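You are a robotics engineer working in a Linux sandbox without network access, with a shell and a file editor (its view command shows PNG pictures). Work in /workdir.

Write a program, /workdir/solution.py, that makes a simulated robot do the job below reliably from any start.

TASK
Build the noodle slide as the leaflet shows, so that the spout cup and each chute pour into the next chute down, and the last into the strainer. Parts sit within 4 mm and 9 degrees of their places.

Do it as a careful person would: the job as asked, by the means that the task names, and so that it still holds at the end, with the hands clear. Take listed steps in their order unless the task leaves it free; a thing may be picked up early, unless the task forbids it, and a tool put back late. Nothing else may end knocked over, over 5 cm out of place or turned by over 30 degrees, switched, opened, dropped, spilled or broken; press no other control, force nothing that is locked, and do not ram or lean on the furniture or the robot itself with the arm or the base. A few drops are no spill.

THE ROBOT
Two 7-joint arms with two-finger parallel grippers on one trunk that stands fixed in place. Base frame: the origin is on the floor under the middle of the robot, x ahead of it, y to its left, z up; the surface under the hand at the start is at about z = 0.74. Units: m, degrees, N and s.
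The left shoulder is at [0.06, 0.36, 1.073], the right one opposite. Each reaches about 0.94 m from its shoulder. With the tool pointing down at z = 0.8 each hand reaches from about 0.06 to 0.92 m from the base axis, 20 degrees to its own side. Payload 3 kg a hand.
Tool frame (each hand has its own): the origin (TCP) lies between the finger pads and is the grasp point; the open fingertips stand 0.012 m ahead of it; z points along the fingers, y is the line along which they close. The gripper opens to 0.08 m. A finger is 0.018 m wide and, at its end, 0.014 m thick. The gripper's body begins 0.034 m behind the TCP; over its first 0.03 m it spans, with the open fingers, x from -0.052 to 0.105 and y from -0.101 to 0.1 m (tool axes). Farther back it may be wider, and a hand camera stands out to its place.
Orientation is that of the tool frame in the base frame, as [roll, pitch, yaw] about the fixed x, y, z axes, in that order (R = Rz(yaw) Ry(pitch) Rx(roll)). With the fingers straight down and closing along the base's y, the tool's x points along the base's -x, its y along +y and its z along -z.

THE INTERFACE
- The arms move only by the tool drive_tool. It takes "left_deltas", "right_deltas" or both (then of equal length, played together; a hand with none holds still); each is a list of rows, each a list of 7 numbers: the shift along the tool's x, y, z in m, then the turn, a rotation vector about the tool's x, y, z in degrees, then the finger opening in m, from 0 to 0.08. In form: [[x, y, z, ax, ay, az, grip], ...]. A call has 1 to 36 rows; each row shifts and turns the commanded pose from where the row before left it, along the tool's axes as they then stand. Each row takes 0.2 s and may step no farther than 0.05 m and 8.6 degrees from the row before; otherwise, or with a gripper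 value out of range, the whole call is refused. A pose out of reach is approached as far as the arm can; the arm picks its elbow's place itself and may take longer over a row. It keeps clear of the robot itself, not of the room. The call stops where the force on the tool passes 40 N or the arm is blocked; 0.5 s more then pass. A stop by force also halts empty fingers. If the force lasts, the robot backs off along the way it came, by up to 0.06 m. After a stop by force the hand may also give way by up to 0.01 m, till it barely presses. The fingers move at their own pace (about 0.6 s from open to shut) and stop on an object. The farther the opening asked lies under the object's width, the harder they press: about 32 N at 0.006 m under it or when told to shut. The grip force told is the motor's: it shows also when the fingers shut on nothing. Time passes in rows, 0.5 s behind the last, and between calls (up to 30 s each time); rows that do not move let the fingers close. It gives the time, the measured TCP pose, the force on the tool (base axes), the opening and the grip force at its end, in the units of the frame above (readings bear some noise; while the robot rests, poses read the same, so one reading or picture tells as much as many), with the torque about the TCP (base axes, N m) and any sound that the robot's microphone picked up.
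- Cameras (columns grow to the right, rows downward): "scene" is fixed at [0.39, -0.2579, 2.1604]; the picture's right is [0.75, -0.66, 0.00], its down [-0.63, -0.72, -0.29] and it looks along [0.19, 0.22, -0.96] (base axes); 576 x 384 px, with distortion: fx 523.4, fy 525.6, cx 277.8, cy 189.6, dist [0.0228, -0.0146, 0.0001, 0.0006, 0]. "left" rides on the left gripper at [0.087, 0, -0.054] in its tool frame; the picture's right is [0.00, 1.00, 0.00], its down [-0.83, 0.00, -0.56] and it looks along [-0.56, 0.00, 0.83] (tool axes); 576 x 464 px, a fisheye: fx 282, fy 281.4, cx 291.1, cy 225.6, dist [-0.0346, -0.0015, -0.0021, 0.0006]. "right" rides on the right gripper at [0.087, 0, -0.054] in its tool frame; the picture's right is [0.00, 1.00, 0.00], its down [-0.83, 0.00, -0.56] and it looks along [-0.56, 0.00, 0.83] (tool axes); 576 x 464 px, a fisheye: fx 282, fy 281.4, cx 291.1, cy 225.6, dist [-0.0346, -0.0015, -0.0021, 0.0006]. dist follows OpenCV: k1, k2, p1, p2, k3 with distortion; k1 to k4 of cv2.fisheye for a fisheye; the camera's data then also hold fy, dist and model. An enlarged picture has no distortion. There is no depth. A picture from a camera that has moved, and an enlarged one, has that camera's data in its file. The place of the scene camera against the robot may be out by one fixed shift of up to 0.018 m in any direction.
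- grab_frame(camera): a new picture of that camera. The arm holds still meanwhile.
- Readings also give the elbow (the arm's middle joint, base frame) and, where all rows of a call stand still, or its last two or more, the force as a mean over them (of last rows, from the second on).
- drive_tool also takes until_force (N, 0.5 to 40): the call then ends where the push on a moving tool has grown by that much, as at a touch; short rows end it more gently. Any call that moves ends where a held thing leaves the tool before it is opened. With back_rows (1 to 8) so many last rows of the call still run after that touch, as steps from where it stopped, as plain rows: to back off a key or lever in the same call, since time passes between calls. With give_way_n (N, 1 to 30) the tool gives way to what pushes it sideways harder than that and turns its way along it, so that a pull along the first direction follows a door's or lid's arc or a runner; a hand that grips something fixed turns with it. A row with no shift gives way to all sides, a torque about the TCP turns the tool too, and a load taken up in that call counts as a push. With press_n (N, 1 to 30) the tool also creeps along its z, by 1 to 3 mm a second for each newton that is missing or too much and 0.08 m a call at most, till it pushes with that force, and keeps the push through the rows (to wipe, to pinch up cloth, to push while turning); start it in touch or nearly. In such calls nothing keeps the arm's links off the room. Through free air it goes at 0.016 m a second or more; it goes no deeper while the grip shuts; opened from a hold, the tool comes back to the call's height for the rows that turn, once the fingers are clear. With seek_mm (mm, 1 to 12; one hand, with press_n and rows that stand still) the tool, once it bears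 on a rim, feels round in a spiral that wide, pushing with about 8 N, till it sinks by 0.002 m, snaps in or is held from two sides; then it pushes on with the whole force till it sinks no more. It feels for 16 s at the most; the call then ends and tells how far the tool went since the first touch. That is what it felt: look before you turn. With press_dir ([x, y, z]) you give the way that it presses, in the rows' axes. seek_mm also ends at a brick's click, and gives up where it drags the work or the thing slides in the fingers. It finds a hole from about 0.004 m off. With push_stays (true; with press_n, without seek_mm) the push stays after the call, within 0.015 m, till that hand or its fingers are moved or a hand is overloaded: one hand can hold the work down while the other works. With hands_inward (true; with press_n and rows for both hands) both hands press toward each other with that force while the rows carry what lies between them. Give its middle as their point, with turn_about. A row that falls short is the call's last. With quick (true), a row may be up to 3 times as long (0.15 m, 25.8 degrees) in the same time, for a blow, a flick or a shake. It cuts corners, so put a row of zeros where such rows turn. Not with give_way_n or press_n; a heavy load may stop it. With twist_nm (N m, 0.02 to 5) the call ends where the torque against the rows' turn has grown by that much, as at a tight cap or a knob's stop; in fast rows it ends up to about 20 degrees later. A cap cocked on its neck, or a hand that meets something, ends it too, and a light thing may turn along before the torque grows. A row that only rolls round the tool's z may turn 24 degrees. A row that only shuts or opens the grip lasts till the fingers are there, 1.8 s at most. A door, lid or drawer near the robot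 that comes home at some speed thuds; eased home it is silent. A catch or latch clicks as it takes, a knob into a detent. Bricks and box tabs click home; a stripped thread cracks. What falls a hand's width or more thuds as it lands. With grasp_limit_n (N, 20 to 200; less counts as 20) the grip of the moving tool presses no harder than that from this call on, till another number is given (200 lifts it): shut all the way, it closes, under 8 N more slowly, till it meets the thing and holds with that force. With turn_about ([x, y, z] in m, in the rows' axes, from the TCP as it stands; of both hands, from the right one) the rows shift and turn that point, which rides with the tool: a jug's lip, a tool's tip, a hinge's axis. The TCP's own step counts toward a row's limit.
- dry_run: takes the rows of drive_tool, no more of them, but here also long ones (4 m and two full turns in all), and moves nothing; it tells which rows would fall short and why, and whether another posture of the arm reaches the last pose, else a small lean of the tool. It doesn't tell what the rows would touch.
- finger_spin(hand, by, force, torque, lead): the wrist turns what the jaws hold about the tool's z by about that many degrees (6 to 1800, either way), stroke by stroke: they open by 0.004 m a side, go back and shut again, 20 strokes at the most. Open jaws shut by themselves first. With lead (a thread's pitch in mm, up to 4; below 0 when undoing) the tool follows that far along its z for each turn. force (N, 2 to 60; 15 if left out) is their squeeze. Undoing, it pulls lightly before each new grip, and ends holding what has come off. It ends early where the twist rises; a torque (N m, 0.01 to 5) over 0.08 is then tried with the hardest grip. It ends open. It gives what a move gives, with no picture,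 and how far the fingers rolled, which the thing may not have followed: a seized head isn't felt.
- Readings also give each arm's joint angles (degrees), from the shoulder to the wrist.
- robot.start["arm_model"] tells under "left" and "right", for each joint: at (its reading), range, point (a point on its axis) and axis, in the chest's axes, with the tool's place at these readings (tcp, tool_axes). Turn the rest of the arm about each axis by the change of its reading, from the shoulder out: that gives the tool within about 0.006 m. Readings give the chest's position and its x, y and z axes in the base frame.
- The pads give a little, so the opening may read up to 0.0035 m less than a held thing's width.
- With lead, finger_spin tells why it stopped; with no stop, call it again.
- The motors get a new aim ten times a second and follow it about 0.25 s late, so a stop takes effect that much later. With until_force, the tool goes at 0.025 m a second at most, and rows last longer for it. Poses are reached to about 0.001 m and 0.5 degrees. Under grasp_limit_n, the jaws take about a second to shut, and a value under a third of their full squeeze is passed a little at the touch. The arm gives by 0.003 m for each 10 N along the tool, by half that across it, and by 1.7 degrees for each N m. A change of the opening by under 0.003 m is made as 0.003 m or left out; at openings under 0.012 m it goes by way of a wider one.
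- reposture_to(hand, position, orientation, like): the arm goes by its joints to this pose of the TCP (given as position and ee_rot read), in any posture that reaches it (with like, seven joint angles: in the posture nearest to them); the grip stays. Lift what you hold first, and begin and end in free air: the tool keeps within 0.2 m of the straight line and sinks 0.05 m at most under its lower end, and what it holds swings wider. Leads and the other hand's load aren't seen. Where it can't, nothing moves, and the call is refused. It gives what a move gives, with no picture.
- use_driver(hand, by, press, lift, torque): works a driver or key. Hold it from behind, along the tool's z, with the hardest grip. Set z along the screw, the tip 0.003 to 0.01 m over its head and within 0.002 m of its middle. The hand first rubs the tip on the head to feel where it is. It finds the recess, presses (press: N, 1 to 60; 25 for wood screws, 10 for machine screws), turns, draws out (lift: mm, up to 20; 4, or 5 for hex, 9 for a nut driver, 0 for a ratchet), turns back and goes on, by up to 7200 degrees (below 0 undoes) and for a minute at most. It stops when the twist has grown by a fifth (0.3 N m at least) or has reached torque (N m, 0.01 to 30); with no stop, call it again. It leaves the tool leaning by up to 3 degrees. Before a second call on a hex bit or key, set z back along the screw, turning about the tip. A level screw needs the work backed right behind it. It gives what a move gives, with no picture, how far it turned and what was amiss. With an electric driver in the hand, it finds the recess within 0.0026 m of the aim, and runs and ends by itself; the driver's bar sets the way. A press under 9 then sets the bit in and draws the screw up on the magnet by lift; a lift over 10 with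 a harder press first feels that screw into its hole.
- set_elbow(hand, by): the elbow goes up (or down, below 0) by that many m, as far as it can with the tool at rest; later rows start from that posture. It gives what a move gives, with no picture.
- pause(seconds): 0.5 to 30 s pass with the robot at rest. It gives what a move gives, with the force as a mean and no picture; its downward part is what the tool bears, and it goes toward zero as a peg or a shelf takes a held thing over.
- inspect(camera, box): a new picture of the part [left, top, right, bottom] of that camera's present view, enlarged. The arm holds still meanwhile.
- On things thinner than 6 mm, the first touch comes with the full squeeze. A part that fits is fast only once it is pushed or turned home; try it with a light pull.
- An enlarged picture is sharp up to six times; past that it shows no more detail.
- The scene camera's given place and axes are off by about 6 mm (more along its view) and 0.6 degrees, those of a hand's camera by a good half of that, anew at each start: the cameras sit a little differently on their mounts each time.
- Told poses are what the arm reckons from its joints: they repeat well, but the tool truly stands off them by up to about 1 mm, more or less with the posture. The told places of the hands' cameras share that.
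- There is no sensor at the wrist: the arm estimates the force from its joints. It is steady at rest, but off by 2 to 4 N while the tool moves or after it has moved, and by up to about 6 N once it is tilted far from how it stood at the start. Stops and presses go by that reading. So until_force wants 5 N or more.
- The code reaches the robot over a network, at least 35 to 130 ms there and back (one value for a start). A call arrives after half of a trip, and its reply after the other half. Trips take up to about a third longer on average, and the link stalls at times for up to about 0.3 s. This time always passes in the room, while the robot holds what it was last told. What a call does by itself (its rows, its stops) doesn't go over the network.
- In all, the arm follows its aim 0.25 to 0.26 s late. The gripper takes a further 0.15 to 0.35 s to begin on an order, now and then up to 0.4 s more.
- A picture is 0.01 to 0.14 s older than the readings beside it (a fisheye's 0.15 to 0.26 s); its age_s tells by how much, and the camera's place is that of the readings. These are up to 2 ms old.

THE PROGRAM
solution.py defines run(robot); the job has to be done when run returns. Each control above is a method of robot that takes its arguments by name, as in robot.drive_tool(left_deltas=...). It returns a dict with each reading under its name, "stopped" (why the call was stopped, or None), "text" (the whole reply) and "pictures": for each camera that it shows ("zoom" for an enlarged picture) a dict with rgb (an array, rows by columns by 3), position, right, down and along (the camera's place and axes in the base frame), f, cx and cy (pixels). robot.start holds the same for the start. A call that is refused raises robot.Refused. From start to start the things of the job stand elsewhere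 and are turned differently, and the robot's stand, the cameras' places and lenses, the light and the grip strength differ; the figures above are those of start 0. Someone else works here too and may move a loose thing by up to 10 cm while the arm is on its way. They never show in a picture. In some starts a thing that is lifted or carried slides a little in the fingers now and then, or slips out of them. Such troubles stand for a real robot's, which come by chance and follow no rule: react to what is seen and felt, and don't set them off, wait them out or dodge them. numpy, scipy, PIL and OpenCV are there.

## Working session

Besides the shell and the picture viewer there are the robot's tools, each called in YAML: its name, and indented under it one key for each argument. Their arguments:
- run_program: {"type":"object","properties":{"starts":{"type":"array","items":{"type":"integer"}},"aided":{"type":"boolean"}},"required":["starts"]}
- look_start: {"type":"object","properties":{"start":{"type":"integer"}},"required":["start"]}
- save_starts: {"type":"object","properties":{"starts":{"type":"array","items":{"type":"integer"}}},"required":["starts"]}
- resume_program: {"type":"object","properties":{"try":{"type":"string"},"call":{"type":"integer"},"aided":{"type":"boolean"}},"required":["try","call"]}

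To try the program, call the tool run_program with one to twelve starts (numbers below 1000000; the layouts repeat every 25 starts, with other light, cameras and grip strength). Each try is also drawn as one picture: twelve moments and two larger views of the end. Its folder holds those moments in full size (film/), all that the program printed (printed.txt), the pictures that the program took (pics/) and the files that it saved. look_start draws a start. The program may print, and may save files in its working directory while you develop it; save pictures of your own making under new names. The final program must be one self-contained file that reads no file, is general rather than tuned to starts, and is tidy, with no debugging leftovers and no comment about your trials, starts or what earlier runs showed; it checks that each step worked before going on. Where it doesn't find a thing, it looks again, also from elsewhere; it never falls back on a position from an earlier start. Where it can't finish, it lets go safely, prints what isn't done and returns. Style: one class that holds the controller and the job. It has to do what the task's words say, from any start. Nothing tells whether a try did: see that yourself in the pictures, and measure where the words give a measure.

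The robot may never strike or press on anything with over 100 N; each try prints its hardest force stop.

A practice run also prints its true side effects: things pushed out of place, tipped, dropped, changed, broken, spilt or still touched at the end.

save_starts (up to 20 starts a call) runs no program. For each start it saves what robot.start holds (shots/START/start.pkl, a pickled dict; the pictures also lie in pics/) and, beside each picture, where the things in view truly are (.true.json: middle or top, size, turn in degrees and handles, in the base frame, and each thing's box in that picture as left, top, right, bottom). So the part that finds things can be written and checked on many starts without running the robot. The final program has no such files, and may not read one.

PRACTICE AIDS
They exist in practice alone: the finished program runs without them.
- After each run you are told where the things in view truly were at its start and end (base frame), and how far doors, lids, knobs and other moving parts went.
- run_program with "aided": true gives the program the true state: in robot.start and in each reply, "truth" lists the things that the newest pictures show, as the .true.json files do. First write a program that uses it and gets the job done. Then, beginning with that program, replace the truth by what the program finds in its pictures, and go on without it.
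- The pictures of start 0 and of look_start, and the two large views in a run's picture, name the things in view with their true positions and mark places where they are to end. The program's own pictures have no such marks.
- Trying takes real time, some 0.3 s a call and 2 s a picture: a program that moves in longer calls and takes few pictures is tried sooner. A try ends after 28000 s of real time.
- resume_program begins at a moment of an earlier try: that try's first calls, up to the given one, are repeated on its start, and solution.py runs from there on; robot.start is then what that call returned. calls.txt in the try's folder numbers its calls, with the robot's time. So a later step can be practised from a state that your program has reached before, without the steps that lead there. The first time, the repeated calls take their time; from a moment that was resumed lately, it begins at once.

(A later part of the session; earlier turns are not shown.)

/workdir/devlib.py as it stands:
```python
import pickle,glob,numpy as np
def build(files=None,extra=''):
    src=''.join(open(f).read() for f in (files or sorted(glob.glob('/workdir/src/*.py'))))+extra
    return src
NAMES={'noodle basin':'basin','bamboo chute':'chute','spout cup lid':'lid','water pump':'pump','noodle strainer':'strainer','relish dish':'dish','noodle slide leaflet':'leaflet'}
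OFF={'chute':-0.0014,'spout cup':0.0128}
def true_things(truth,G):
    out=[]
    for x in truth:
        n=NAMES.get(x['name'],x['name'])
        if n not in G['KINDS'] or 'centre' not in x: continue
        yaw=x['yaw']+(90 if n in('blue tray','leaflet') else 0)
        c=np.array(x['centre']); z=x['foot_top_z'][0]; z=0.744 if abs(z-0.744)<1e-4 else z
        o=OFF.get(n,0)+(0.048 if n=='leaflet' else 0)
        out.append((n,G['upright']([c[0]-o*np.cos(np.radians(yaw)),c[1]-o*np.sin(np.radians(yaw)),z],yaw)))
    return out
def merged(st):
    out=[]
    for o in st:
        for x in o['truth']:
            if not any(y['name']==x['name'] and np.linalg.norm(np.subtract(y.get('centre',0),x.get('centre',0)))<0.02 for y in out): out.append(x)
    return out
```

```bash
cd /workdir && head -c 28000 src/50_job.py
```

```text
# ---------------------------------------------------------------- the job

HOVER = 50 * MM
DETOUR_EFFORT = 5.0
LIKE_ENOUGH = 0.2
# A hand waits far enough out that its elbow stays ahead of its shoulder, and can't swing out against the wall.
PARKING, BEYOND_TRAY = (0.68, 0.37, 1.12), 0.15
# Poses of the left hand as (x, y, z, yaw, tilt); the right hand's are their mirror images.
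LOOKOUTS = ((0.62, 0.36, 1.02, -50, 5), (0.56, 0.2, 1.04, 0, 0), (0.6, 0.02, 1.0, 55, 10))
TABLE_SPOTS = [(0.72, 0.0), (0.72, -0.33), (0.72, 0.33)]
# Plays, from firm to loose, of the basin, of a part in the fingers and of a part on its seat.
BASIN_PLAYS = ((1.5, 1.5, 1, 0.1, 0.1, 0.5), (8, 8, 1, 0.1, 0.1, 3))
HELD_PLAYS = ((1.2, 0.7, 1.2, 0.3, 1.5, 0.7), (3, 0.7, 3, 0.7, 5, 1), (8, 0.7, 8, 1, 14, 1.5))
SEATED_PLAYS = ((1.5, 1.5, 1, 1, 1, 2), (3, 3, 3, 6, 6, 4), (8, 8, 7, 12, 12, 10))


class NoodleSlide:
    """The controller and the job. Whatever doesn't work raises RuntimeError, and is taken up anew.

    Each thing has a pose, which is None while it is missing, and once it is built in, a seat on the basin.
    """

    def __init__(self, robot):
        start = robot.start
        self.robot, self.reading = robot, start
        self.shoulder = {hand: np.add(start["chest position"], start["arm_model"][hand]["point"][0]) for hand in HANDS}
        self.mount = {hand: inverse(self.tool(hand)) @ camera_of(start["pictures"][hand]) for hand in HANDS}
        self.opening = dict.fromkeys(HANDS, WIDE_OPEN)
        self.white = {}
        largest_first = sorted((name for name, _ in STEPS), key=lambda name: -model(name).size)
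        self.things = [Record(name=name, pose=None, seat=None, last_seen=None, alarms=0, shifts=0)
                       for name in ["basin", "blue tray", "cream tray", "leaflet", *largest_first]]
        self.basin, self.leaflet = self.things[0], self.things[3]
        self.trays, self.parts = self.things[1:3], self.things[4:]
        self.held = None
        self.slide_in_doubt = False
        self.setbacks, self.chance = 0, np.random.default_rng(0)

    # ------------------------------------------------------------ what stands where

    def known(self, things, but=()):
        return [thing for thing in things if thing.pose is not None and not any(thing is other for other in but)]

    def solids(self, but=()):
        """The solids of all things that are known."""
        return [body for thing in self.known(self.things, but) for body in placed(KINDS[thing.name].solids, thing.pose)]

    def obstacles(self, hand, but=()):
        """All that a hand has to keep clear of."""
        wall = max([NEAREST_WALL] + [tray.pose[1, 3] + WALL_BEYOND_TRAY for tray in self.known(self.trays)])
        return (self.solids([*but, self.held and self.held.part]) + TABLE + placed(WALL, pose((0, wall, 0)))
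                + placed(PARKED_ARM, pose(place_of(self.parking(OTHER[hand])))))

    def parking(self, hand):
        x, y, z = PARKING
        y = max([y] + [SIDE[hand] * tray.pose[1, 3] + BEYOND_TRAY for tray in self.known(self.trays)])
        return pointing((x, SIDE[hand] * y, z))

    def built(self):
        """The parts that are built in, highest first."""
        return sorted((part for part in self.parts if part.seat is not None), key=lambda part: -part.seat[2, 3])

    def top_of_tower(self, seat):
        """The highest part that is built over the same peg or ring as the seat, if there is one."""
        return next((part for part in self.built() if np.allclose(part.seat[:2, 3], seat[:2, 3])), None)

    def open_steps(self):
        return [(name, seat) for name, seat in STEPS
                if not any(np.allclose(place_of(part.seat), place_of(seat)) for part in self.built())]

    def note_basin(self, at):
        """Notes where the basin stands, and with it all that is built on it."""
        self.basin.pose = upright((*place_of(at)[:2], TABLE_HEIGHT), yaw_of(at))
        for part in self.built():
            part.pose = self.basin.pose @ part.seat

    @staticmethod
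    def note_missing(thing):
        thing.last_seen, thing.pose, thing.seat = thing.pose, None, None

    @staticmethod
    def is_over(vessel, spots):
        return (abs(apply(inverse(vessel.pose), spots))[:, :2] < KINDS[vessel.name].solids[0].high[:2]).all(1)

    def floor_under(self, spots):
        """The height at which a part would stand on each spot."""
        heights = np.full(len(spots), TABLE_HEIGHT)
        for thing in self.known([self.basin, *self.trays]):
            heights[self.is_over(thing, spots)] += KINDS[thing.name].solids[0].outline[-1, 1]
        return heights

    # ------------------------------------------------------------ moving

    def tool(self, hand):
        at = pose(self.reading[hand + "_position"])
        at[:3, :3] = Rotation.from_euler("xyz", self.reading[hand + "_ee_rot"], degrees=True).as_matrix()
        return at

    def gap(self, hand):
        return self.reading[hand + "_gripper_width"]

    def command(self, control, **arguments):
        """Gives the robot one order, and follows the held part by the readings."""
        try:
            self.reading = control(**arguments)
        except self.robot.Refused as refusal:
            raise RuntimeError(f"the robot refused: {refusal}") from refusal
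        if self.held:
            hand, part, grip = self.held.hand, self.held.part, self.held.grip
            part.pose = self.tool(hand) @ inverse(grip.tool)
            if self.gap(hand) < grip.width - 6 * MM or "left the tool" in (self.reading["stopped"] or ""):
                self.note_missing(part)
                self.let_go(hand, grip.opening)
                raise RuntimeError(f"the {part.name} slipped out of the fingers")

    def drive(self, hand, poses=(), opening=None, rest=0, **options):
        """Sets the fingers, leads the tool through the poses and lets it rest. Tells why it stopped, if it did."""
        track = [self.tool(hand)]
        if opening is not None:
            self.opening[hand] = float(min(opening, WIDE_OPEN))
            track.append(track[0])
        for index, at in enumerate(poses):
            track += [*track[-1:] * (index > 0), *glide(self.shoulder[hand], track[-1], at)]
        track = np.array(track + track[-1:] * rest)
        rows = np.column_stack([step_between(track[:-1], track[1:]), np.full(len(track) - 1, self.opening[hand])])
        for first in range(0, len(rows), 36):
            self.command(self.robot.drive_tool, **{hand + "_deltas": rows[first:first + 36].tolist()}, **options)
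            if self.reading["stopped"]:
                break
        return self.reading["stopped"]

    def move(self, hand, *poses, opening=None, rest=2):
        """Drives through free air and makes sure that the tool gets there."""
        for _ in range(2):
            stopped = self.drive(hand, poses, opening, rest)
            if stopped:
                self.rise(hand)
                raise RuntimeError(f"the {hand} hand was stopped: {stopped}")
            poses, opening = poses[-1:], None
            miss = step_between(self.tool(hand), poses[0])
            if length(miss[:3]) < 5 * MM and length(miss[3:]) < 2:
                return
        raise RuntimeError(f"the {hand} hand fell short")

    def rise(self, hand):
        """Frees a hand that may be hemmed in."""
        if self.tool(hand)[2, 3] < PARKING[2]:
            self.drive(hand, [raised(self.tool(hand), HOVER)], until_force=8)

    def raise_elbow(self, hand):
        """Keeps the forearm where the planning takes it to be."""
        if length(self.reading[hand + "_elbow"] - posture(self.shoulder[hand], self.tool(hand)).elbow) > 0.045:
            self.command(self.robot.set_elbow, hand=hand, by=0.1)

    def way_to(self, hand, goal):
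        """Corners of a free way for the tool, if there is one; at need it leads by the parking place."""
        holding = self.held and self.held.hand == hand
        balls = laden(self.held.part.name, self.held.grip) if holding else hand_balls(self.opening[hand])
        way, parking = partial(route, self.shoulder[hand], balls=balls, bodies=self.obstacles(hand)), self.parking(hand)
        direct = way(self.tool(hand), goal)
        legs = [direct] if direct else [way(self.tool(hand), parking), way(parking, goal)]
        return all(legs) and sum(legs, [])

    def go(self, hand, goal):
        corners = self.way_to(hand, goal)
        if not corners:
            self.rise(hand)
            raise RuntimeError(f"the {hand} hand has no free way")
        self.move(hand, *corners)

    def park(self, hand):
        if not is_near(self.tool(hand), self.parking(hand)):
            self.go(hand, self.parking(hand))

    # ------------------------------------------------------------ finding

    def look(self, hand):
        """A view from the hand's camera, less the hand itself."""
        picture, tool = self.robot.grab_frame(camera=hand)["pictures"][hand], self.tool(hand)
        rgb, lens, slopes = picture["rgb"], lens_of(picture), gradients(picture["rgb"])
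        view = Record(hand=hand, tool=tool, camera=tool @ self.mount[hand], lens=lens, spread={}, gradients=slopes,
                      colours=colour_maps(rgb, self.white.setdefault(hand, white_of(rgb))), edges=edge_maps(*slopes),
                      free=lens_circle(lens, rgb.shape[:2]))
        return without(view, moved(hand_balls(self.gap(hand)), tool))

    def whims(self, *shape):
        """Extra efforts by chance, so that what has failed is next tried in another way."""
        return self.chance.uniform(0, min(self.setbacks, 4), shape)

    def look_about(self, spot, count, hands=HANDS):
        """Views of a spot from above and from different sides."""
        tools = pointing((0, 0, 0), np.arange(0, 360, 15)[:, None], np.array([-25, -10, 5, 20])).reshape(-1, 4, 4)
        cameras = tools @ CAMERA
        sights = cameras[:, :3, 2]
        tools[:, :3, 3] = spot + sights * ((0.22 + cameras[:, 2, 3]) / sights[:, 2])[:, None] - place_of(cameras)
        efforts = np.array([strain(posture(self.shoulder[hand], tools).joints) for hand in hands])
        solids = self.solids()
        efforts += [hidden(spot[None] + 0.03 * UP, eye, solids)[0] * 5 for eye in place_of(tools @ CAMERA)]
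        efforts += 4 * ramp(tools[:, 0, 3], 0.6, 0.5) + self.whims(*efforts.shape)
        views = []
        while len(views) < count and np.isfinite(efforts).any():
            side, index = np.unravel_index(np.argmin(efforts), efforts.shape)
            hand, efforts[side, index] = hands[side], np.inf
            self.park(OTHER[hand])
            corners = self.way_to(hand, tools[index])
            if corners:
                self.move(hand, *corners)
                views.append(self.look(hand))
                efforts += 4 * ramp(dot(sights, sights[index]), 0.75, 1.0) + 0.5
                efforts[side] -= 0.5
        return views

    def find(self, thing, views):
        """Searches the views for a missing thing. Tells whether it is found."""
        shape, period = model(thing.name), KINDS[thing.name].period
        step = float(np.clip(shape.size / 20, 5 * MM, 20 * MM))
        spots = np.stack(np.meshgrid(np.arange(0.48, 1.15, step), np.arange(-0.8, 0.8, step), TABLE_HEIGHT), -1)
        spots = spots.reshape(-1, 3)
        if KINDS[thing.name].holds:
            spots[:, 2] = self.floor_under(spots)
        carried = self.built() if thing is self.basin else []
        unexplained = views
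        for part in self.known(self.parts, carried):
            spots = spots[length(spots - place_of(part.pose)) > 0.02]
            unexplained = [without(view, moved(outline_balls(part.name), part.pose)) for view in unexplained]
        count = int(np.radians(period) * shape.size / 2.5 / step) + 1 if period > 90 else 1
        turns = upright(yaw=np.arange(count) * period / count)
        others = self.solids(carried)
        found = [examine(thing.name, at, views, others) for at in search(thing.name, spots, turns, step, unexplained)]
        if thing.last_seen is not None and thing is not self.basin:
            found.append(best_fit(thing.name, thing.last_seen, views[:3], others, SEATED_PLAYS))
        best = max(found, key=lambda each: each.likeness, default=None)
        if best and best.likeness > LIKE_ENOUGH:
            thing.pose = best.pose
        return thing.pose is not None

    def look_for(self, thing):
        """Looks for a thing round where it was last seen, and then all over the table."""
        views, spots = [], [] if thing.last_seen is None else [place_of(thing.last_seen)[:2]]
        for spot in spots + TABLE_SPOTS:
            views += self.look_about(np.array([*spot, TABLE_HEIGHT + 0.02]), 2)
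            if self.find(thing, views):
                return
        raise RuntimeError(f"the {thing.name} isn't to be seen")

    def calibrate(self, views):
        """Finds how the cameras sit on their mounts: each must see its own open pads, and all the same basin."""
        def unpacked(values):
            *mounts, basin = nudged(given, values.reshape(3, 6) * [MM, MM, MM, 1, 1, 1])
            return dict(zip(HANDS, mounts)), basin

        def misfits(values):
            mounts, basin = unpacked(values)
            steps = [step_between(basin if name == "basin" else view.tool, view.tool @ mounts[view.hand] @ at)
                     for (name, view), at in zip(sightings, seen)]
            return np.concatenate([*map(np.dot, weights, steps),
                                   values / ([5, 5, 5, 0.5, 0.5, 0.5] * 2 + [50, 50, 0.5, 0.02, 0.02, 50])])

        given = np.array([*self.mount.values(), self.basin.pose])
        sightings = [("open pads", view) for view in views]
        sightings += [("basin", view) for view in views if in_sight(view, model("basin").points, given[2]).mean() > 0.6]
        for play in ((8, 8, 6, 0.7, 0.7, 2), (3, 3, 3, 0.7, 0.7, 0.7), (3, 3, 3, 0.7, 0.7, 0.7)):
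            seen, weights = [], []
            for name, view in sightings:
                expected, scatter = (self.basin.pose, 0.6 * MM) if name == "basin" else (view.tool, 0.2 * MM)
                found = measure(name, expected, [view if name == "basin" else unmasked(view)], [], play, expected)
                seen.append(inverse(view.camera) @ found.pose)
                weights.append(inverse(np.linalg.cholesky(found.doubt / 4 + np.diag([scatter] * 3 + [0.04] * 3) ** 2)))
            self.mount, basin = unpacked(least_squares(misfits, np.zeros(18), loss="soft_l1").x)
            self.note_basin(basin)
            for view in views:
                view.camera = view.tool @ self.mount[view.hand]

    def survey(self):
        """Looks over the table with both cameras, and finds what they show."""
        views = []
        for hand in HANDS:
            self.park(OTHER[hand])
            for x, y, z, yaw, tilt in LOOKOUTS:
                self.go(hand, pointing((x, SIDE[hand] * y, z), SIDE[hand] * yaw, tilt))
                views.append(self.look(hand))
            if self.basin.pose is None and not self.find(self.basin, views):
                self.look_for(self.basin)
            views += self.look_about(place_of(self.basin.pose) + 0.02 * UP, 1, (hand,))
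        self.note_basin(self.basin.pose)
        self.calibrate(views)
        for thing in self.things[1:]:
            self.find(thing, views)

    # ------------------------------------------------------------ checking

    def raise_alarm(self, part):
        """Has a part looked for that a view doesn't show; views that keep missing it are taken for poor ones."""
        part.alarms += 1
        if part.alarms < 4:
            if part.seat is None:
                self.note_missing(part)
            else:
                self.slide_in_doubt = True
            raise RuntimeError(f"the {part.name} isn't where it was")

    def watch(self, view):
        """Makes sure that no part near the hand has left its place."""
        for part in self.known(self.parts, [self.held and self.held.part]):
            if is_gone(part.name, part.pose, view, self.solids([part])):
                self.raise_alarm(part)

    def measure_basin(self, views):
        """The basin's pose as the views show it, if they show enough of it."""
        found = best_fit("basin", self.basin.pose, views, self.solids([self.basin]), BASIN_PLAYS)
        return found.pose if found.likeness > LIKE_ENOUGH else self.basin.pose

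    def check_loose(self, part, view):
        """Measures a loose part anew."""
        found = examine(part.name, part.pose, [view], self.solids([part]))
        if found.likeness < LIKE_ENOUGH / 2:
            self.raise_alarm(part)
        else:
            part.pose = raised(found.pose, part.pose[2, 3] - found.pose[2, 3])

    def check_held(self, view):
        """Measures how the held part sits in the fingers."""
        part = self.held.part
        found = best_fit(part.name, part.pose, [view], [], HELD_PLAYS, view.tool)
        part.pose, self.held.grip.tool = found.pose, inverse(found.pose) @ view.tool

    def measure_seated(self, part, views, plays=SEATED_PLAYS):
        """A built part as the views show it: whether it shows at all, and whether it may be taken to sit right."""
        middle = upright(apply(part.pose, model(part.name).middle)[0])
        found = best_fit(part.name, part.pose, views, self.solids([part]), plays, middle)
        miss = abs(step_between(middle, found.pose @ inverse(part.pose) @ middle))
        in_place = length(miss[:2]) < 5 * MM and miss[2] < 3.5 * MM and lean_of(found.pose) < 6.5
        in_line = miss[5] < 8 or not KINDS[part.name].period
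        shown = found.likeness > 0.75 * LIKE_ENOUGH
        return Record(pose=found.pose, shown=shown, sits_right=in_place and in_line if shown else found.share < 0.5)

    def check_seated(self, part, view):
        """Makes sure that a built part sits in its place."""
        if not self.measure_seated(part, [view]).sits_right:
            self.raise_alarm(part)

    def check_slide(self):
        """Looks the slide over from several sides: the top of each tower tells whether it stands right."""
        views = self.look_about(place_of(self.basin.pose) + 0.08 * UP, 3)
        if not views:
            raise RuntimeError("no hand gets to look at the slide")
        tops = [part for part in self.built() if part is self.top_of_tower(part.seat)]
        fits = [measure(thing.name, thing.pose, views, self.solids([thing]), BASIN_PLAYS[1])
                for thing in (self.basin, *tops)]
        if np.median([fit.likeness for fit in fits]) < 0.75 * LIKE_ENOUGH:
            self.note_missing(self.basin)
            if not self.find(self.basin, views):
                self.look_for(self.basin)
        self.note_basin(self.basin.pose)
        self.note_basin(self.measure_basin(views))
        for part in tops:
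            found = self.measure_seated(part, views)
            if not found.sits_right:
                part.last_seen, part.pose, part.seat = part.pose, found.pose if found.shown else None, None
                raise RuntimeError(f"the {part.name} doesn't sit in its place")
        self.slide_in_doubt = False

    def catch_up(self):
        """Finds all that the job needs and that is missing."""
        for thing in (self.basin, *self.trays, *self.parts):
            if thing.pose is None:
                self.look_for(thing)
        if self.slide_in_doubt:
            self.check_slide()

    # ------------------------------------------------------------ planning

    def efforts(self, places, grips, hands, twists=(0,)):
        """How hard it is for each hand to set a part down at each place by each grip, and to turn it there."""
        tools, which = np.unique([grip.tool for grip in grips], axis=0, return_inverse=True)
        stops = np.array([upright(HOVER * UP), *upright(yaw=np.unique(np.linspace(min(twists), max(twists), 3)))])
        tools = places[:, None] @ stops[:, None, None] @ tools
        strains = np.array([strain(posture(self.shoulder[hand], tools).joints).max(0) for hand in hands])
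        return strains[..., which.ravel()] + [grip.cost / 2 for grip in grips]

    def ways(self, part, start, ends, twists, surcharge=0.0):
        """Ways to bring a part from the start (None: from the hand that holds it) to one of the ends, easiest first."""
        def fits(place, turns):
            key = (hand, grip.opening, turns, np.round(place @ grip.tool + 1e-9, 4).tobytes())
            if key not in tested:
                tools = [*raised(place, np.linspace(0, HOVER, 5)), *place @ upright(yaw=turns)] @ grip.tool
                tested[key] = is_free(self.shoulder[hand], tools, hand_balls(grip.opening), MM, obstacles[hand])
            return tested[key]

        obstacles, tested, routes_left = {hand: self.obstacles(hand, [part]) for hand in HANDS}, {}, 8
        hands, grips = ((self.held.hand,), [self.held.grip]) if start is None else (HANDS, grips_of(part.name))
        efforts = self.efforts(ends, grips, hands, twists) + surcharge + self.whims(len(hands), 1, len(grips))
        if start is not None:
            efforts += self.efforts(start[None], grips, hands)
        for index in np.argsort(efforts, axis=None)[:np.isfinite(efforts).sum()]:
            side, which_end, which_grip = np.unravel_index(index, efforts.shape)
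            hand, end, grip = hands[side], ends[which_end], grips[which_grip]
            if routes_left and (start is None or fits(start, (0,))) and fits(end, twists):
                lifted = self.tool(hand) if start is None else raised(start @ grip.tool, HOVER)
                goal, routes_left = raised(end @ grip.tool, HOVER), routes_left - 1
                way = partial(route, self.shoulder[hand], bodies=obstacles[hand])
                corners = way(lifted, goal, laden(part.name, grip))
                if corners and (start is None or way(self.parking(hand), lifted, hand_balls(grip.opening))):
                    yield Record(part=part, hand=hand, grip=grip, end=end, corners=corners, effort=efforts.flat[index])

    def spare_places(self, part):
        """Poses on the trays in which the part would stand clear of all others."""
        balls, places = outline_balls(part.name)[::7] + [0, 0, 0, 0.02], []
        chance, others = np.random.default_rng(0), self.solids([part, *self.trays])
        for tray in self.trays:
            spots = chance.uniform(-1, 1, (1500, 3)) * (KINDS[tray.name].solids[0].high - 0.04) * [1, 1, 0]
            tried = raised(tray.pose, TRAY_FLOOR) @ upright(spots, chance.uniform(0, 360, len(spots)))
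            places += islice((at for at in tried if not touches(moved(balls, at), others)), 90)
        return np.reshape(places, (-1, 4, 4))

    def plan(self, parts, seat):
        """The easiest way to bring one of the parts to the seat, or to a spare place from which there is a way on."""
        name = parts[0].name
        twists, goals, grips = KINDS[name].twists, fitting_turns(name, self.basin.pose @ seat), grips_of(name)
        starts = [(part, None if self.held else part.pose) for part in parts]
        ways = [way for part, start in starts for way in islice(self.ways(part, start, goals, twists), 1)]
        direct = min(ways, key=lambda way: way.effort, default=None)
        if direct and (self.held or direct.part.shifts or direct.effort < DETOUR_EFFORT):
            return Record(**vars(direct), final=True)
        last_leg = self.efforts(goals, grips, HANDS, twists).min(1, keepdims=True)
        for part, start in starts:
            places = self.spare_places(part)
            onward = (self.efforts(places, grips, HANDS) + last_leg).min((0, 2))[:, None] + DETOUR_EFFORT
            for way in self.ways(part, start, places, (0,), onward):
                if direct and direct.effort < way.effort:
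                    break
                if any(self.ways(part, way.end, goals, twists)):
                    return Record(**vars(way), final=False)
        return direct and Record(**vars(direct), final=True)

    def plan_clearing(self, part, loose):
        """A way to take a close neighbour away from a part that no hand gets at."""
        def distance(other):
            return length(place_of(other.pose) - place_of(part.pose))

        for other in sorted(loose, key=distance)[1:]:
            if distance(other) < 0.16 and other.shifts < 2:
                for way in self.ways(other, other.pose, self.spare_places(other), (0,)):
                    return way
        raise RuntimeError(f"there is no way to bring the {part.name} to its seat")

    def building_effort(self, basin):
        """Roughly how hard the hands would find it to reach all seats, with the basin at this pose."""
        total = 0
        for name, seat in STEPS:
            goals = fitting_turns(name, basin @ seat)[:4 if KINDS[name].period else 1]
            efforts = self.efforts(goals, grips_of(name), HANDS, KINDS[name].twists).min((1, 2))
            on_the_left = np.mean([part.pose[1, 3] for part in self.parts if part.name == name]) > 0
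            total += min(*efforts + DETOUR_EFFORT * np.array([on_the_left, not on_the_left]), 30)
        return total

    def basin_slides(self):
        """Free paths on which the basin slides to the table's near edge and turns there, the most useful first."""
        def near_edge(name, at):
            return apply(at, model(name).points)[:, 0].min()

        def slide(start, aside, turn):
            pull = max(near_edge("basin", start @ upright(yaw=turn)) - table_edge, 0)
            shares = np.linspace(0, 1, 9)[1:]
            return pose(np.outer(shares, (-pull, aside, 0))) @ start @ upright(yaw=shares * turn)

        table_edge = min(near_edge(tray.name, tray.pose) for tray in self.trays) - TRAY_FROM_EDGE
        rim, slides = outline_balls("basin")[::9] + [0, 0, 0, 6 * MM], []
        for aside in np.arange(-4, 5) * 0.02:
            pull = slide(self.basin.pose, aside, 0)
            if touches(moved(rim, pull), self.solids([self.basin, self.leaflet])):
                continue
            slides.append((self.building_effort(pull[-1]) + 4 * abs(aside), pull[-1:]))
            for turn in (-90, -60, -30, 30, 60, 90):
                swing = slide(pull[-1], 0, turn)
                if not touches(moved(rim, swing), self.solids([self.basin])):
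                    effort = self.building_effort(swing[-1]) + 4 * abs(aside) + 1 + abs(turn) / 90
                    slides.append((effort, np.vstack([pull[-1:], swing])))
        staying = self.building_effort(self.basin.pose) - 0.5
        return [path for effort, path in sorted(slides, key=lambda each: each[0]) if effort < staying]

    # ------------------------------------------------------------ handling

    def hover(self, hand, tool, opening):
        """Brings the empty hand over a pose, and gives its view from there."""
        self.park(OTHER[hand])
        self.opening[hand] = min(opening, WIDE_OPEN)
        self.go(hand, raised(tool, HOVER))
        self.raise_elbow(hand)
        view = self.look(hand)
        self.watch(view)
        return view

    def grasp(self, hand, tool, width):
        """Lowers the hovering hand to a pose close under it, and shuts it on something of this width."""
        if not is_near(raised(tool, HOVER), self.tool(hand)):
            raise RuntimeError("the grip has to be planned anew")
        opening = self.opening[hand]
        if self.drive(hand, [raised(tool, HOVER - 3 * MM), tool], until_force=7):
            self.move(hand, raised(tool, HOVER))
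            raise RuntimeError(f"the {hand} hand met something on its way down")
        self.drive(hand, opening=0, rest=1)
        if abs(self.gap(hand) - width) > 4 * MM:
            self.let_go(hand, opening)
            raise RuntimeError(f"the {hand} hand didn't get its grip")

    def let_go(self, hand, opening):
        self.held = None
        self.move(hand, raised(self.tool(hand), HOVER), opening=opening)

    def sl
```

```bash
cd /workdir && tail -c +28001 src/50_job.py; echo ------; cat dev_tail.py
```

```text
ide_basin(self, hand, grip, path):
        self.slide_in_doubt = True
        self.check_loose(self.basin, self.hover(hand, self.basin.pose @ grip, 22 * MM))
        self.grasp(hand, self.basin.pose @ grip, BASIN_WALL * MM)
        self.drive(hand, path @ grip, until_force=25)
        self.note_basin(self.tool(hand) @ inverse(grip))
        self.let_go(hand, 18 * MM)
        self.check_slide()
        if length(place_of(self.basin.pose) - place_of(path[-1])) > 0.02:
            raise RuntimeError("the basin didn't slide along")

    def draw_basin_near(self):
        """Slides the basin by its near wall to where the hands reach all of it."""
        self.catch_up()
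        square = upright(yaw=wrap(yaw_of(self.basin.pose), 90) - yaw_of(self.basin.pose))
        wall = np.array([BASIN_WALL / 2 - BASIN_HALF @ abs(square[:2, 0]), 0, 33]) * MM
        grips = square @ pointing(wall, np.array([-90, 90]))
        for path in self.basin_slides():
            tools = np.vstack([[self.basin.pose], path])[:, None] @ grips
            efforts = np.array([strain(posture(self.shoulder[hand], tools).joints).max(0) for hand in HANDS])
            side, which = np.unravel_index(np.argmin(efforts), efforts.shape)
            hand, obstacles = HANDS[side], self.obstacles(HANDS[side], [self.basin])
            if is_free(self.shoulder[hand], tools[:, which], hand_balls(22 * MM), 3 * MM, obstacles):
                return self.slide_basin(hand, grips[which], path)

    def fetch(self):
        """Picks up the next step's part; but first, whatever is loose in the basin or stands in the way."""
        loose = sorted((part for part in self.parts if part.seat is None), key=lambda part: -part.pose[2, 3])
        astray = [part for part in loose if self.is_over(self.basin, place_of(part.pose))[0]][:1]
        name, seat = next(step for step in self.open_steps() if not astray or step[0] == astray[0].name)
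        wanted = astray or [part for part in loose if part.name == name]
        way = self.plan(wanted, seat) or self.plan_clearing(wanted[0], loose)
        part, hand, grip = way.part, way.hand, way.grip
        self.check_loose(part, self.hover(hand, part.pose @ grip.tool, grip.opening))
        self.grasp(hand, part.pose @ grip.tool, grip.width)
        askew = step_between(part.pose @ grip.tool, self.tool(hand)) * [1, 0, 1, 0, 1, 0]
        grip = Record(**{**vars(grip), "tool": nudged(grip.tool, askew)})
        self.held = Record(hand=hand, part=part, grip=grip, tries=0)
        self.move(hand, raised(self.tool(hand), HOVER), rest=0)

    def lower(self, goal, depth=0.0, twists=(0,)):
        """Lowers the held part to its goal, and twists it under a light push if need be. Tells at which twist it sank."""
        def height():
            return part.pose[2, 3] - goal[2, 3]

        hand, part, grip = self.held.hand, self.held.part, self.held.grip.tool
        if not is_near(raised(goal @ grip, HOVER), self.tool(hand)):
            raise RuntimeError("the way down has to be planned anew")
        push = {"press_n": 7, "press_dir": (-UP @ (goal @ grip)[:3, :3]).tolist()}
        self.move(hand, raised(goal, depth + 5 * MM) @ grip, rest=1)
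        self.drive(hand, [raised(goal, -3 * MM) @ grip], until_force=6)
        for before, twist in zip((0, *twists), twists):
            if twist != before:
                self.drive(hand, [part.pose @ upright(yaw=twist - before) @ grip], rest=1, **push)
            if abs(height()) > 1.8 * MM and height() < 0.7 * depth:
                self.drive(hand, rest=4, **push)
            if height() < 0.6 * depth:
                break
        if -4.5 * MM < height() < max(0.4 * depth, 3 * MM):
            return twist
        self.slide_in_doubt = True
        self.move(hand, raised(self.tool(hand), HOVER - height()))
        raise RuntimeError(f"the {part.name} didn't sink into its place")

    def carry(self, way):
        """Carries the held part to over the end of its way, and gives the view from there."""
        self.move(way.hand, *way.corners)
        self.raise_elbow(way.hand)
        view = self.look(way.hand)
        self.check_held(view)
        self.watch(view)
        return view

    def set_down(self, way):
        """Sets the held part down at a spare place."""
        self.carry(way)
        self.lower(way.end)
        self.let_go(way.hand, way.grip.opening)
        way.part.pose, way.part.shifts = way.end, way.part.shifts + 1

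    def put_aside(self):
        """Sets down on a tray what is held, if anything is."""
        if self.held:
            self.park(OTHER[self.held.hand])
            way = next(self.ways(self.held.part, None, self.spare_places(self.held.part), (0,)), None)
            if not way:
                raise RuntimeError(f"there is no room for the {self.held.part.name}")
            self.set_down(way)

    def aim(self, seat, view):
        """Where a seat is, by the basin and by the part that it lies on, which each try allows more play."""
        goal, support = self.measure_basin([view]) @ seat, self.top_of_tower(seat)
        if support:
            self.check_seated(support, view)
            found = self.measure_seated(support, [view], SEATED_PLAYS[:self.held.tries])
            if found.shown and found.sits_right:
                goal[:3, 3] = place_of(found.pose @ inverse(support.seat) @ seat)
        return goal

    def deliver(self, seat):
        """Puts the held part on its seat, or down where another grip can take it over."""
        hand, part, kind_of_part = self.held.hand, self.held.part, KINDS[self.held.part.name]
        self.held.tries += 1
        self.park(OTHER[hand])
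        way = self.plan([part], seat)
        if not way:
            return self.put_aside()
        if not way.final:
            return self.set_down(way)
        seat = inverse(self.basin.pose) @ way.end
        twist = self.lower(self.aim(seat, self.carry(way)), kind_of_part.depth, kind_of_part.twists)
        part.seat, self.setbacks = seat @ upright(yaw=twist), 0
        self.let_go(hand, way.grip.opening)
        self.note_basin(self.basin.pose)
        self.check_seated(part, self.look(hand))

    # ------------------------------------------------------------ the whole

    def build(self):
        """Takes the leaflet's open steps in their order, and looks the finished slide over."""
        for _ in range(5 * len(STEPS)):
            self.catch_up()
            if not self.open_steps():
                return self.check_slide()
            name, seat = self.open_steps()[0]
            if not self.held:
                self.fetch()
            elif self.held.part.name == name and self.held.tries < 3:
                self.deliver(seat)
            else:
                self.put_aside()
        raise RuntimeError("the work doesn't get on")

    def withdraw(self):
        """Sets straight down what is still held, and takes both hands away."""
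        if self.held:
            hand = self.held.hand
            self.drive(hand, [raised(self.tool(hand), TABLE_HEIGHT - self.held.part.pose[2, 3])], until_force=6)
            self.let_go(hand, WIDE_OPEN)
        for hand in HANDS:
            self.park(hand)

    def persist(self, action, tries):
        """Takes an action up anew until it has worked. Tells whether it has."""
        for _ in range(tries):
            try:
                action()
                return True
            except RuntimeError as trouble:
                self.setbacks += 1
                print(f"Trouble: {trouble}.")
        return False

    def run(self):
        done = self.persist(self.survey, 3) and self.persist(self.draw_basin_near, 5) and self.persist(self.build, 20)
        self.persist(self.put_aside, 2)
        self.persist(self.withdraw, 4)
        if done:
            print("The noodle slide is built.")
        else:
            print("Not done:", ", ".join(name for name, _ in self.open_steps()) or "the last check")


def run(robot):
    NoodleSlide(robot).run()
------


# ======================= DEV ONLY
import pickle as _pk, time as _t, traceback as _tb, functools as _ft
np.set_printoptions(precision=1, suppress=True, linewidth=220)
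_NAMES={'noodle basin':'basin','bamboo chute':'chute','spout cup lid':'lid','water pump':'pump','noodle strainer':'strainer','relish dish':'dish','noodle slide leaflet':'leaflet'}
_D=Record(truth=[],log=open('log.txt','w'),pics=[],job=None,calls=0,clock=0,depth=0)
_T0=_t.time()
def _L(*a):
    print('%4d %6.1f %5.0f'%(_D.calls,_D.clock,_t.time()-_T0),' '*_D.depth,*a,file=_D.log,flush=True)
def _true(name,near):
    best=None
    for x in _D.truth or []:
        if _NAMES.get(x['name'],x['name'])==name and 'centre' in x:
            yaw=x['yaw']+(90 if name in('blue tray','leaflet') else 0); o={'chute':-0.0014,'spout cup':0.0128,'leaflet':0.048}.get(name,0)
            a=upright([x['centre'][0]-o*np.cos(np.radians(yaw)),x['centre'][1]-o*np.sin(np.radians(yaw)),x['foot_top_z'][0]],yaw)
            d=length(place_of(a)-place_of(near))
            if best is None or d<best[0]: best=(d,a,x)
    return best
def _err(name,at):
    b=_true(name,at)
    if not b: return 'no truth'
    mid=apply(at,model(name).middle*[0,0,1])[0]; e=mid-place_of(b[1]); e[2]=at[2,3]-b[1][2,3]
    return 'err %s yaw %.1f lean %.1f/%s'%(e*1000,wrap(yaw_of(at)-yaw_of(b[1]),KINDS[name].period or 90) if KINDS[name].period or name=='pump' else 0,lean_of(at),b[2].get('tilt'))
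def _watch(old,out):
    j=_D.job; held=None
    if j.held:
        h=j.held.hand; at=pose(out[h+'_position']); at[:3,:3]=Rotation.from_euler('xyz',out[h+'_ee_rot'],degrees=True).as_matrix()
        t=_true(j.held.part.name,at@inverse(j.held.grip.tool))
        if t and t[0]<0.08:
            held=t[2]; rel=apply(inverse(at),held['centre'])[0]*1000
            if getattr(_D,'rel',None) is None or _D.rel[0] is not j.held: _D.rel=(j.held,rel)
            elif length(rel-_D.rel[1])>2.5: _L('!!SLID',held['name'],rel-_D.rel[1],'tilt',held.get('tilt'),'z',held['foot_top_z'][0]); _D.rel=(j.held,rel)
    for x in _D.truth:
        if x is held or 'centre' not in x: continue
        c=[y for y in old or [] if y['name']==x['name'] and 'centre' in y]
        if not c or len(c)<sum(y['name']==x['name'] for y in _D.truth): continue
        y=min(c,key=lambda y:length(np.subtract(y['centre'],x['centre']))); d=np.subtract(x['centre'],y['centre'])*1000
        if length(d)>4 or abs(x.get('tilt',0)-y.get('tilt',0))>5: _L('!!MOVED',x['name'],d,'to',x['centre'],'yaw',y['yaw'],x['yaw'],'tilt',x.get('tilt'),'foot',x['foot_top_z'][0],[(h,out[h+'_position']) for h in HANDS])
class _Rob:
    def __init__(s,r): s.r=r; s.start=r.start; s.Refused=r.Refused; _D.truth=r.start.get('truth')
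    def __getattr__(s,n):
        def f(**k):
            out=getattr(s.r,n)(**k); _D.calls+=1; _D.clock=out.get('clock',_D.clock)
            if out.get('truth') is not None:
                _old=_D.truth; _D.truth=out['truth']
                if 'clock' in out: _watch(_old,out)
            if n=='grab_frame':
                p=dict(out['pictures'][k['camera']]); p['rgb']=cv2.imencode('.png',p['rgb'])[1]
                _D.pics.append(dict(cam=k['camera'],pic=p,truth=out.get('truth'),call=_D.calls,state=_state()))
                _L('PIC',len(_D.pics)-1,k['camera'])
            elif n=='drive_tool':
                h='left' if 'left_deltas' in k else 'right'; o={a:b for a,b in k.items() if 'deltas' not in a and a!='press_dir'}
                extra=[l for l in out['text'].split('\n') if l.strip() and not l.startswith(('left_','right_','chest','clock'))]
                j=_D.job; at=pose(out[h+'_position']); at[:3,:3]=Rotation.from_euler('xyz',out[h+'_ee_rot'],degrees=True).as_matrix()
                dj=np.array(out[h+'_joint angles'])-posture(j.shoulder[h],at).joints
                if o or out['stopped'] or abs(dj).max()>45 or (h=='left' and j.things[2].pose is not None and out['left_elbow'][1]>j.things[2].pose[1,3]+0.19) or any('sound' in l.lower() for l in extra): _L('drive',h,len(k[h+'_deltas']),o,np.array(out[h+'_position'])*1000,'F',np.array(out[h+'_ft_force']),'w',out[h+'_gripper_width'],'stop:',out['stopped'] and ('force' if 'as much as was asked' in out['stopped'] else out['stopped']),[l for l in extra if 'sound' in l.lower()], ('DJ',dj,out[h+'_joint angles']) if abs(dj).max()>45 else '',('ELBOW',out['left_elbow']) if h=='left' and j.things[2].pose is not None and out['left_elbow'][1]>j.things[2].pose[1,3]+0.19 else '')
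            else: _L(n,k,out['stopped'])
            return out
        return f
def _state():
    j=_D.job
    d={k:v for k,v in vars(j).items() if k not in('robot','reading')}
    d['reading']={k:v for k,v in j.reading.items() if k not in('pictures','text','truth','arm_model')}
    return _pk.dumps(d)
def _wrap(name,after=None):
    f=getattr(NoodleSlide,name)
    def g(self,*a,**k):
        t0=_t.process_time(); _D.depth+=1
        try: r=f(self,*a,**k)
        except Exception as e:
            _D.depth-=1; _L(name,'RAISES',repr(e)); raise
        _D.depth-=1
        _L(name,after(self,a,r) if after else '','cpu %.1f'%(_t.process_time()-t0)); return r
    setattr(NoodleSlide,name,g)
_best_fit=best_fit; _examine=examine
def _show(tag,name,expected,m): _L(' ',tag,name,'like %.2f share %.2f'%(m.likeness,m.share),'step',step_between(expected,m.pose)*[1e3,1e3,1e3,1,1,1],_err(name,m.pose))
def best_fit(name,expected,views,others,plays,pivot=None):
    m=_best_fit(name,expected,views,others,plays,pivot); _show('fit%d'%len(views),name,expected,m); return m
def examine(name,at,views,others):
    m=_examine(name,at,views,others)
    if len(views)==1: _show('exam',name,at,m)
    return m
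def _way(s,a,w):
    return w and '%s %s final=%s effort %.1f tilt %.0f open %.0f/%.0f along %.0f'%(w.part.name,w.hand,w.final,w.effort,(180-lean_of(w.grip.tool))*np.sign(-w.grip.tool[2,0]),w.grip.opening*1000,w.grip.width*1000,w.grip.tool[0,3]*1000)
_wrap('plan',_way)
_wrap('find',lambda s,a,r:(a[0].name,r and (np.round(place_of(a[0].pose),3).tolist(),_err(a[0].name,a[0].pose))))
_wrap('calibrate',lambda s,a,r:(len(a[0]),[place_of(m)*1e3 for m in s.mount.values()],_err('basin',s.basin.pose)))
_wrap('slide_basin',lambda s,a,r:(a[0],place_of(a[2][-1]),yaw_of(a[2][-1]),_err('basin',s.basin.pose))); _wrap('plan_clearing',lambda s,a,r:r.part.name)
_wrap('lower',lambda s,a,r:'twist %s gap %.1f'%(r,1000*(s.held.part.pose[2,3]-a[0][2,3]))+' '+_err(s.held.part.name,a[0]))
_wrap('fetch',lambda s,a,r:'w %.1f '%(1000*s.reading[s.held.hand+'_gripper_width'])+_err(s.held.part.name,s.held.part.pose))
_wrap('deliver',lambda s,a,r:'==== open %d'%len(s.open_steps())); _wrap('look_for',lambda s,a,r:a[0].name)
_wrap('check_slide'); _wrap('withdraw'); _wrap('draw_basin_near'); _wrap('survey'); _wrap('put_aside')
def _verdict():
    T=[]
    for t in [_D.job.robot.r.grab_frame(camera='scene').get('truth')]+[p['truth'] for p in _D.pics[:-4:-1]]:
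        T+=[x for x in t or [] if 'centre' in x and not any(y['name']==x['name'] and length(np.subtract(y['centre'],x['centre']))<0.02 for y in T)]
    if not T: return
    _D.truth=T; b=_true('basin',pose())[1]; out=[]
    for name,seat in STEPS:
        t=_true(name,b@seat)
        if not t: out.append(name+' unseen'); continue
        e=place_of(t[1])-place_of(b@seat); y=wrap(yaw_of(t[1])-yaw_of(b@seat),KINDS[name].period or 90) if KINDS[name].period or name=='pump' else 0
        _L('END',name,e*1000,'yaw',y,'tilt',t[2].get('tilt'))
        if length(e)>0.003 or abs(y)>6 or t[2].get('tilt',0)>4: out.append('%s %.0fmm %.0f/%s'%(name,length(e)*1000,y,t[2].get('tilt')))
    print('VERDICT',out[:3] or 'ok')
def run(robot):
    _D.job=j=NoodleSlide(_Rob(robot))
    try: j.run()
    except Exception as e: _L(_tb.format_exc()); print('CRASH',repr(e))
    _pk.dump(_D.pics,open('pics.pkl','wb'))
    _verdict()
    _L('wall %.0f'%(_t.time()-_T0),'cpu %.0f'%_t.process_time())
```

```bash
cd /workdir && ls; cat lg.sh; cat vw.py; cat t5.py; ls tries 2>/dev/null | tail; ls -d */ 
```

```text
X1.pkl
X2.pkl
body.py
colours.py
dev_tail.py
devlib.py
dims.py
ed.py
exp.py
fit1.py
fit2.py
lg.sh
lib0.py
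mk.sh
montage.py
pics
r1.txt
r2.txt
r3.txt
refit.py
runs
shots
showstore.py
solution.py
src
src_old
src_old2
src_old3
src_old4
start0
t1.py
t10.py
t11.py
t12.py
t13.py
t14.py
t15.py
t16.py
t17.py
t18.py
t19.py
t2.py
t20.py
t21.py
t22.py
t23.py
t24.py
t25.py
t3.py
t4.py
t5.py
t6.py
t7.py
t8.py
t8b.py
t8c.py
t9.py
tools.py
tplan.py
truths.py
v
vw.py
#!/bin/bash
# lg.sh run from to
awk -v a=$2 -v b=$3 '$1>=a && $1<=b' runs/$1*/log.txt | grep -v "find (" | sed 's/ sd \[[^]]*\]//; s/found \[[^]]*\] \[[^]]*\]//; s/stop: None \[\]//; s/cpu.*//; s/^ *\([0-9]*\) *[0-9.]* *[0-9]* /\1/; s/  */ /g; s/\[ /[/g; s/ \]/]/g; s/RuntimeError//; s/until_force/uf/; s/measure/m/' | cut -c1-${4:-190}
from devlib import *
import sys,time
exec(build())
np.set_printoptions(precision=2,suppress=True,linewidth=200)
def load(run): return pickle.load(open(glob.glob(f'runs/{run}*/pics.pkl')[0] if not '/' in run else run,'rb'))
def restore(o):
    j=NoodleSlide.__new__(NoodleSlide); vars(j).update(pickle.loads(o['state']))
    p=dict(o['pic']); p['rgb']=cv2.imdecode(p['rgb'],1)
    j.robot=Record(grab_frame=lambda camera:{'pictures':{camera:p},'stopped':None})
    v=j.look(o['cam']); v.rgb=p['rgb']
    return j,v
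def overlay(img,v,name,at,S,col,others=[]):
    d=exact_sketch(name,at,v,others)
    for c,r in zip(*project(v,d.points,at)): cv2.circle(img,(int((c+.5)*S*4),int((r+.5)*S*4)),3,col,-1,cv2.LINE_AA,2)
def draw(o,S=2,names=None,box=None):
    j,v=restore(o)
    img=cv2.resize(v.rgb[...,::-1].copy(),None,fx=S,fy=S,interpolation=cv2.INTER_CUBIC)
    for t in j.things:
        at=t.pose
        if j.held and t is j.held.part: at=j.tool(j.held.hand)@inverse(j.held.grip.tool)
        if names is None or t.name in names: overlay(img,v,t.name,at,S,(0,0,255) if j.held and t is j.held.part else (255,0,255),j.solids([t]))
    if box: img=img[box[1]*S:box[3]*S,box[0]*S:box[2]*S]
    cv2.putText(img,str(o['call']),(5,20),0,0.7,(0,255,255),2)
    return img
def sheet(imgs,cols):
    while len(imgs)%cols: imgs.append(imgs[0]*0)
    cv2.imwrite('v/a.png',np.vstack([np.hstack(imgs[i:i+cols]) for i in range(0,len(imgs),cols)]))
if __name__=='__main__':
    P=load(sys.argv[1]); idx=[int(i) for i in sys.argv[2].split()]
    S=int(sys.argv[3]); cols=int(sys.argv[4]); box=eval(sys.argv[5]) if len(sys.argv)>5 else None
    names=sys.argv[6].split(',') if len(sys.argv)>6 else None
    sheet([draw(P[i],S,names,box) for i in idx],cols)
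from vw import *
import time as _t
src=open("dev_tail.py").read()
exec(src[src.index('_NAMES='):src.index('class _Rob')].replace("open('log.txt','w')","None"))
if __name__=='__main__':
  P=load(sys.argv[1])
  for i,o in enumerate(P):
    j,v=restore(o); _D.truth=o['truth']
    if not j.held or o['cam']!=j.held.hand: continue
    h=j.held; tool=j.tool(h.hand); n=h.part.name
    nominal=min(grips_of(n),key=lambda g:length(step_between(g.tool,h.grip.tool)*[300,300,300,1,1,1])).tool
    exp=tool@inverse(nominal)
    m=measure(n,exp,[v],[],(1.2,1.5,1.5,0.3,1.5,0.7),tool)
    b=measure('basin',j.basin.pose,[v],j.bodies([j.basin])+placed(KINDS[n].solids,m.pose),(3,3,1,.15,.15,1))
    print(i,n,'like %.2f'%m.likeness,'step',step_between(tool,m.pose@nominal)*[1e3,1e3,1e3,1,1,1],'sd',np.sqrt(np.diag(m.doubt))*[1e3,1e3,1e3,1,1,1],'\n     prior',_err(n,exp),'| meas',_err(n,m.pose),'| basin',_err('basin',b.pose))
pics/
runs/
shots/
src/
src_old/
src_old2/
src_old3/
src_old4/
start0/
v/
```

```bash
cd /workdir && ls runs | tail -10; ./lg.sh 024*_22 0 400 | grep -v PIC | cut -c1-200 | sed -n 1,200p | awk '/slipped/{f=1} f' | head -70
```

```text
023_start4
023_start6
024_start105
024_start11
024_start110
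024_start113
024_start116
024_start119
024_start123
024_start22awk: fatal: cannot open file `runs/024*_22*/log.txt' for reading: No such file or directory
```

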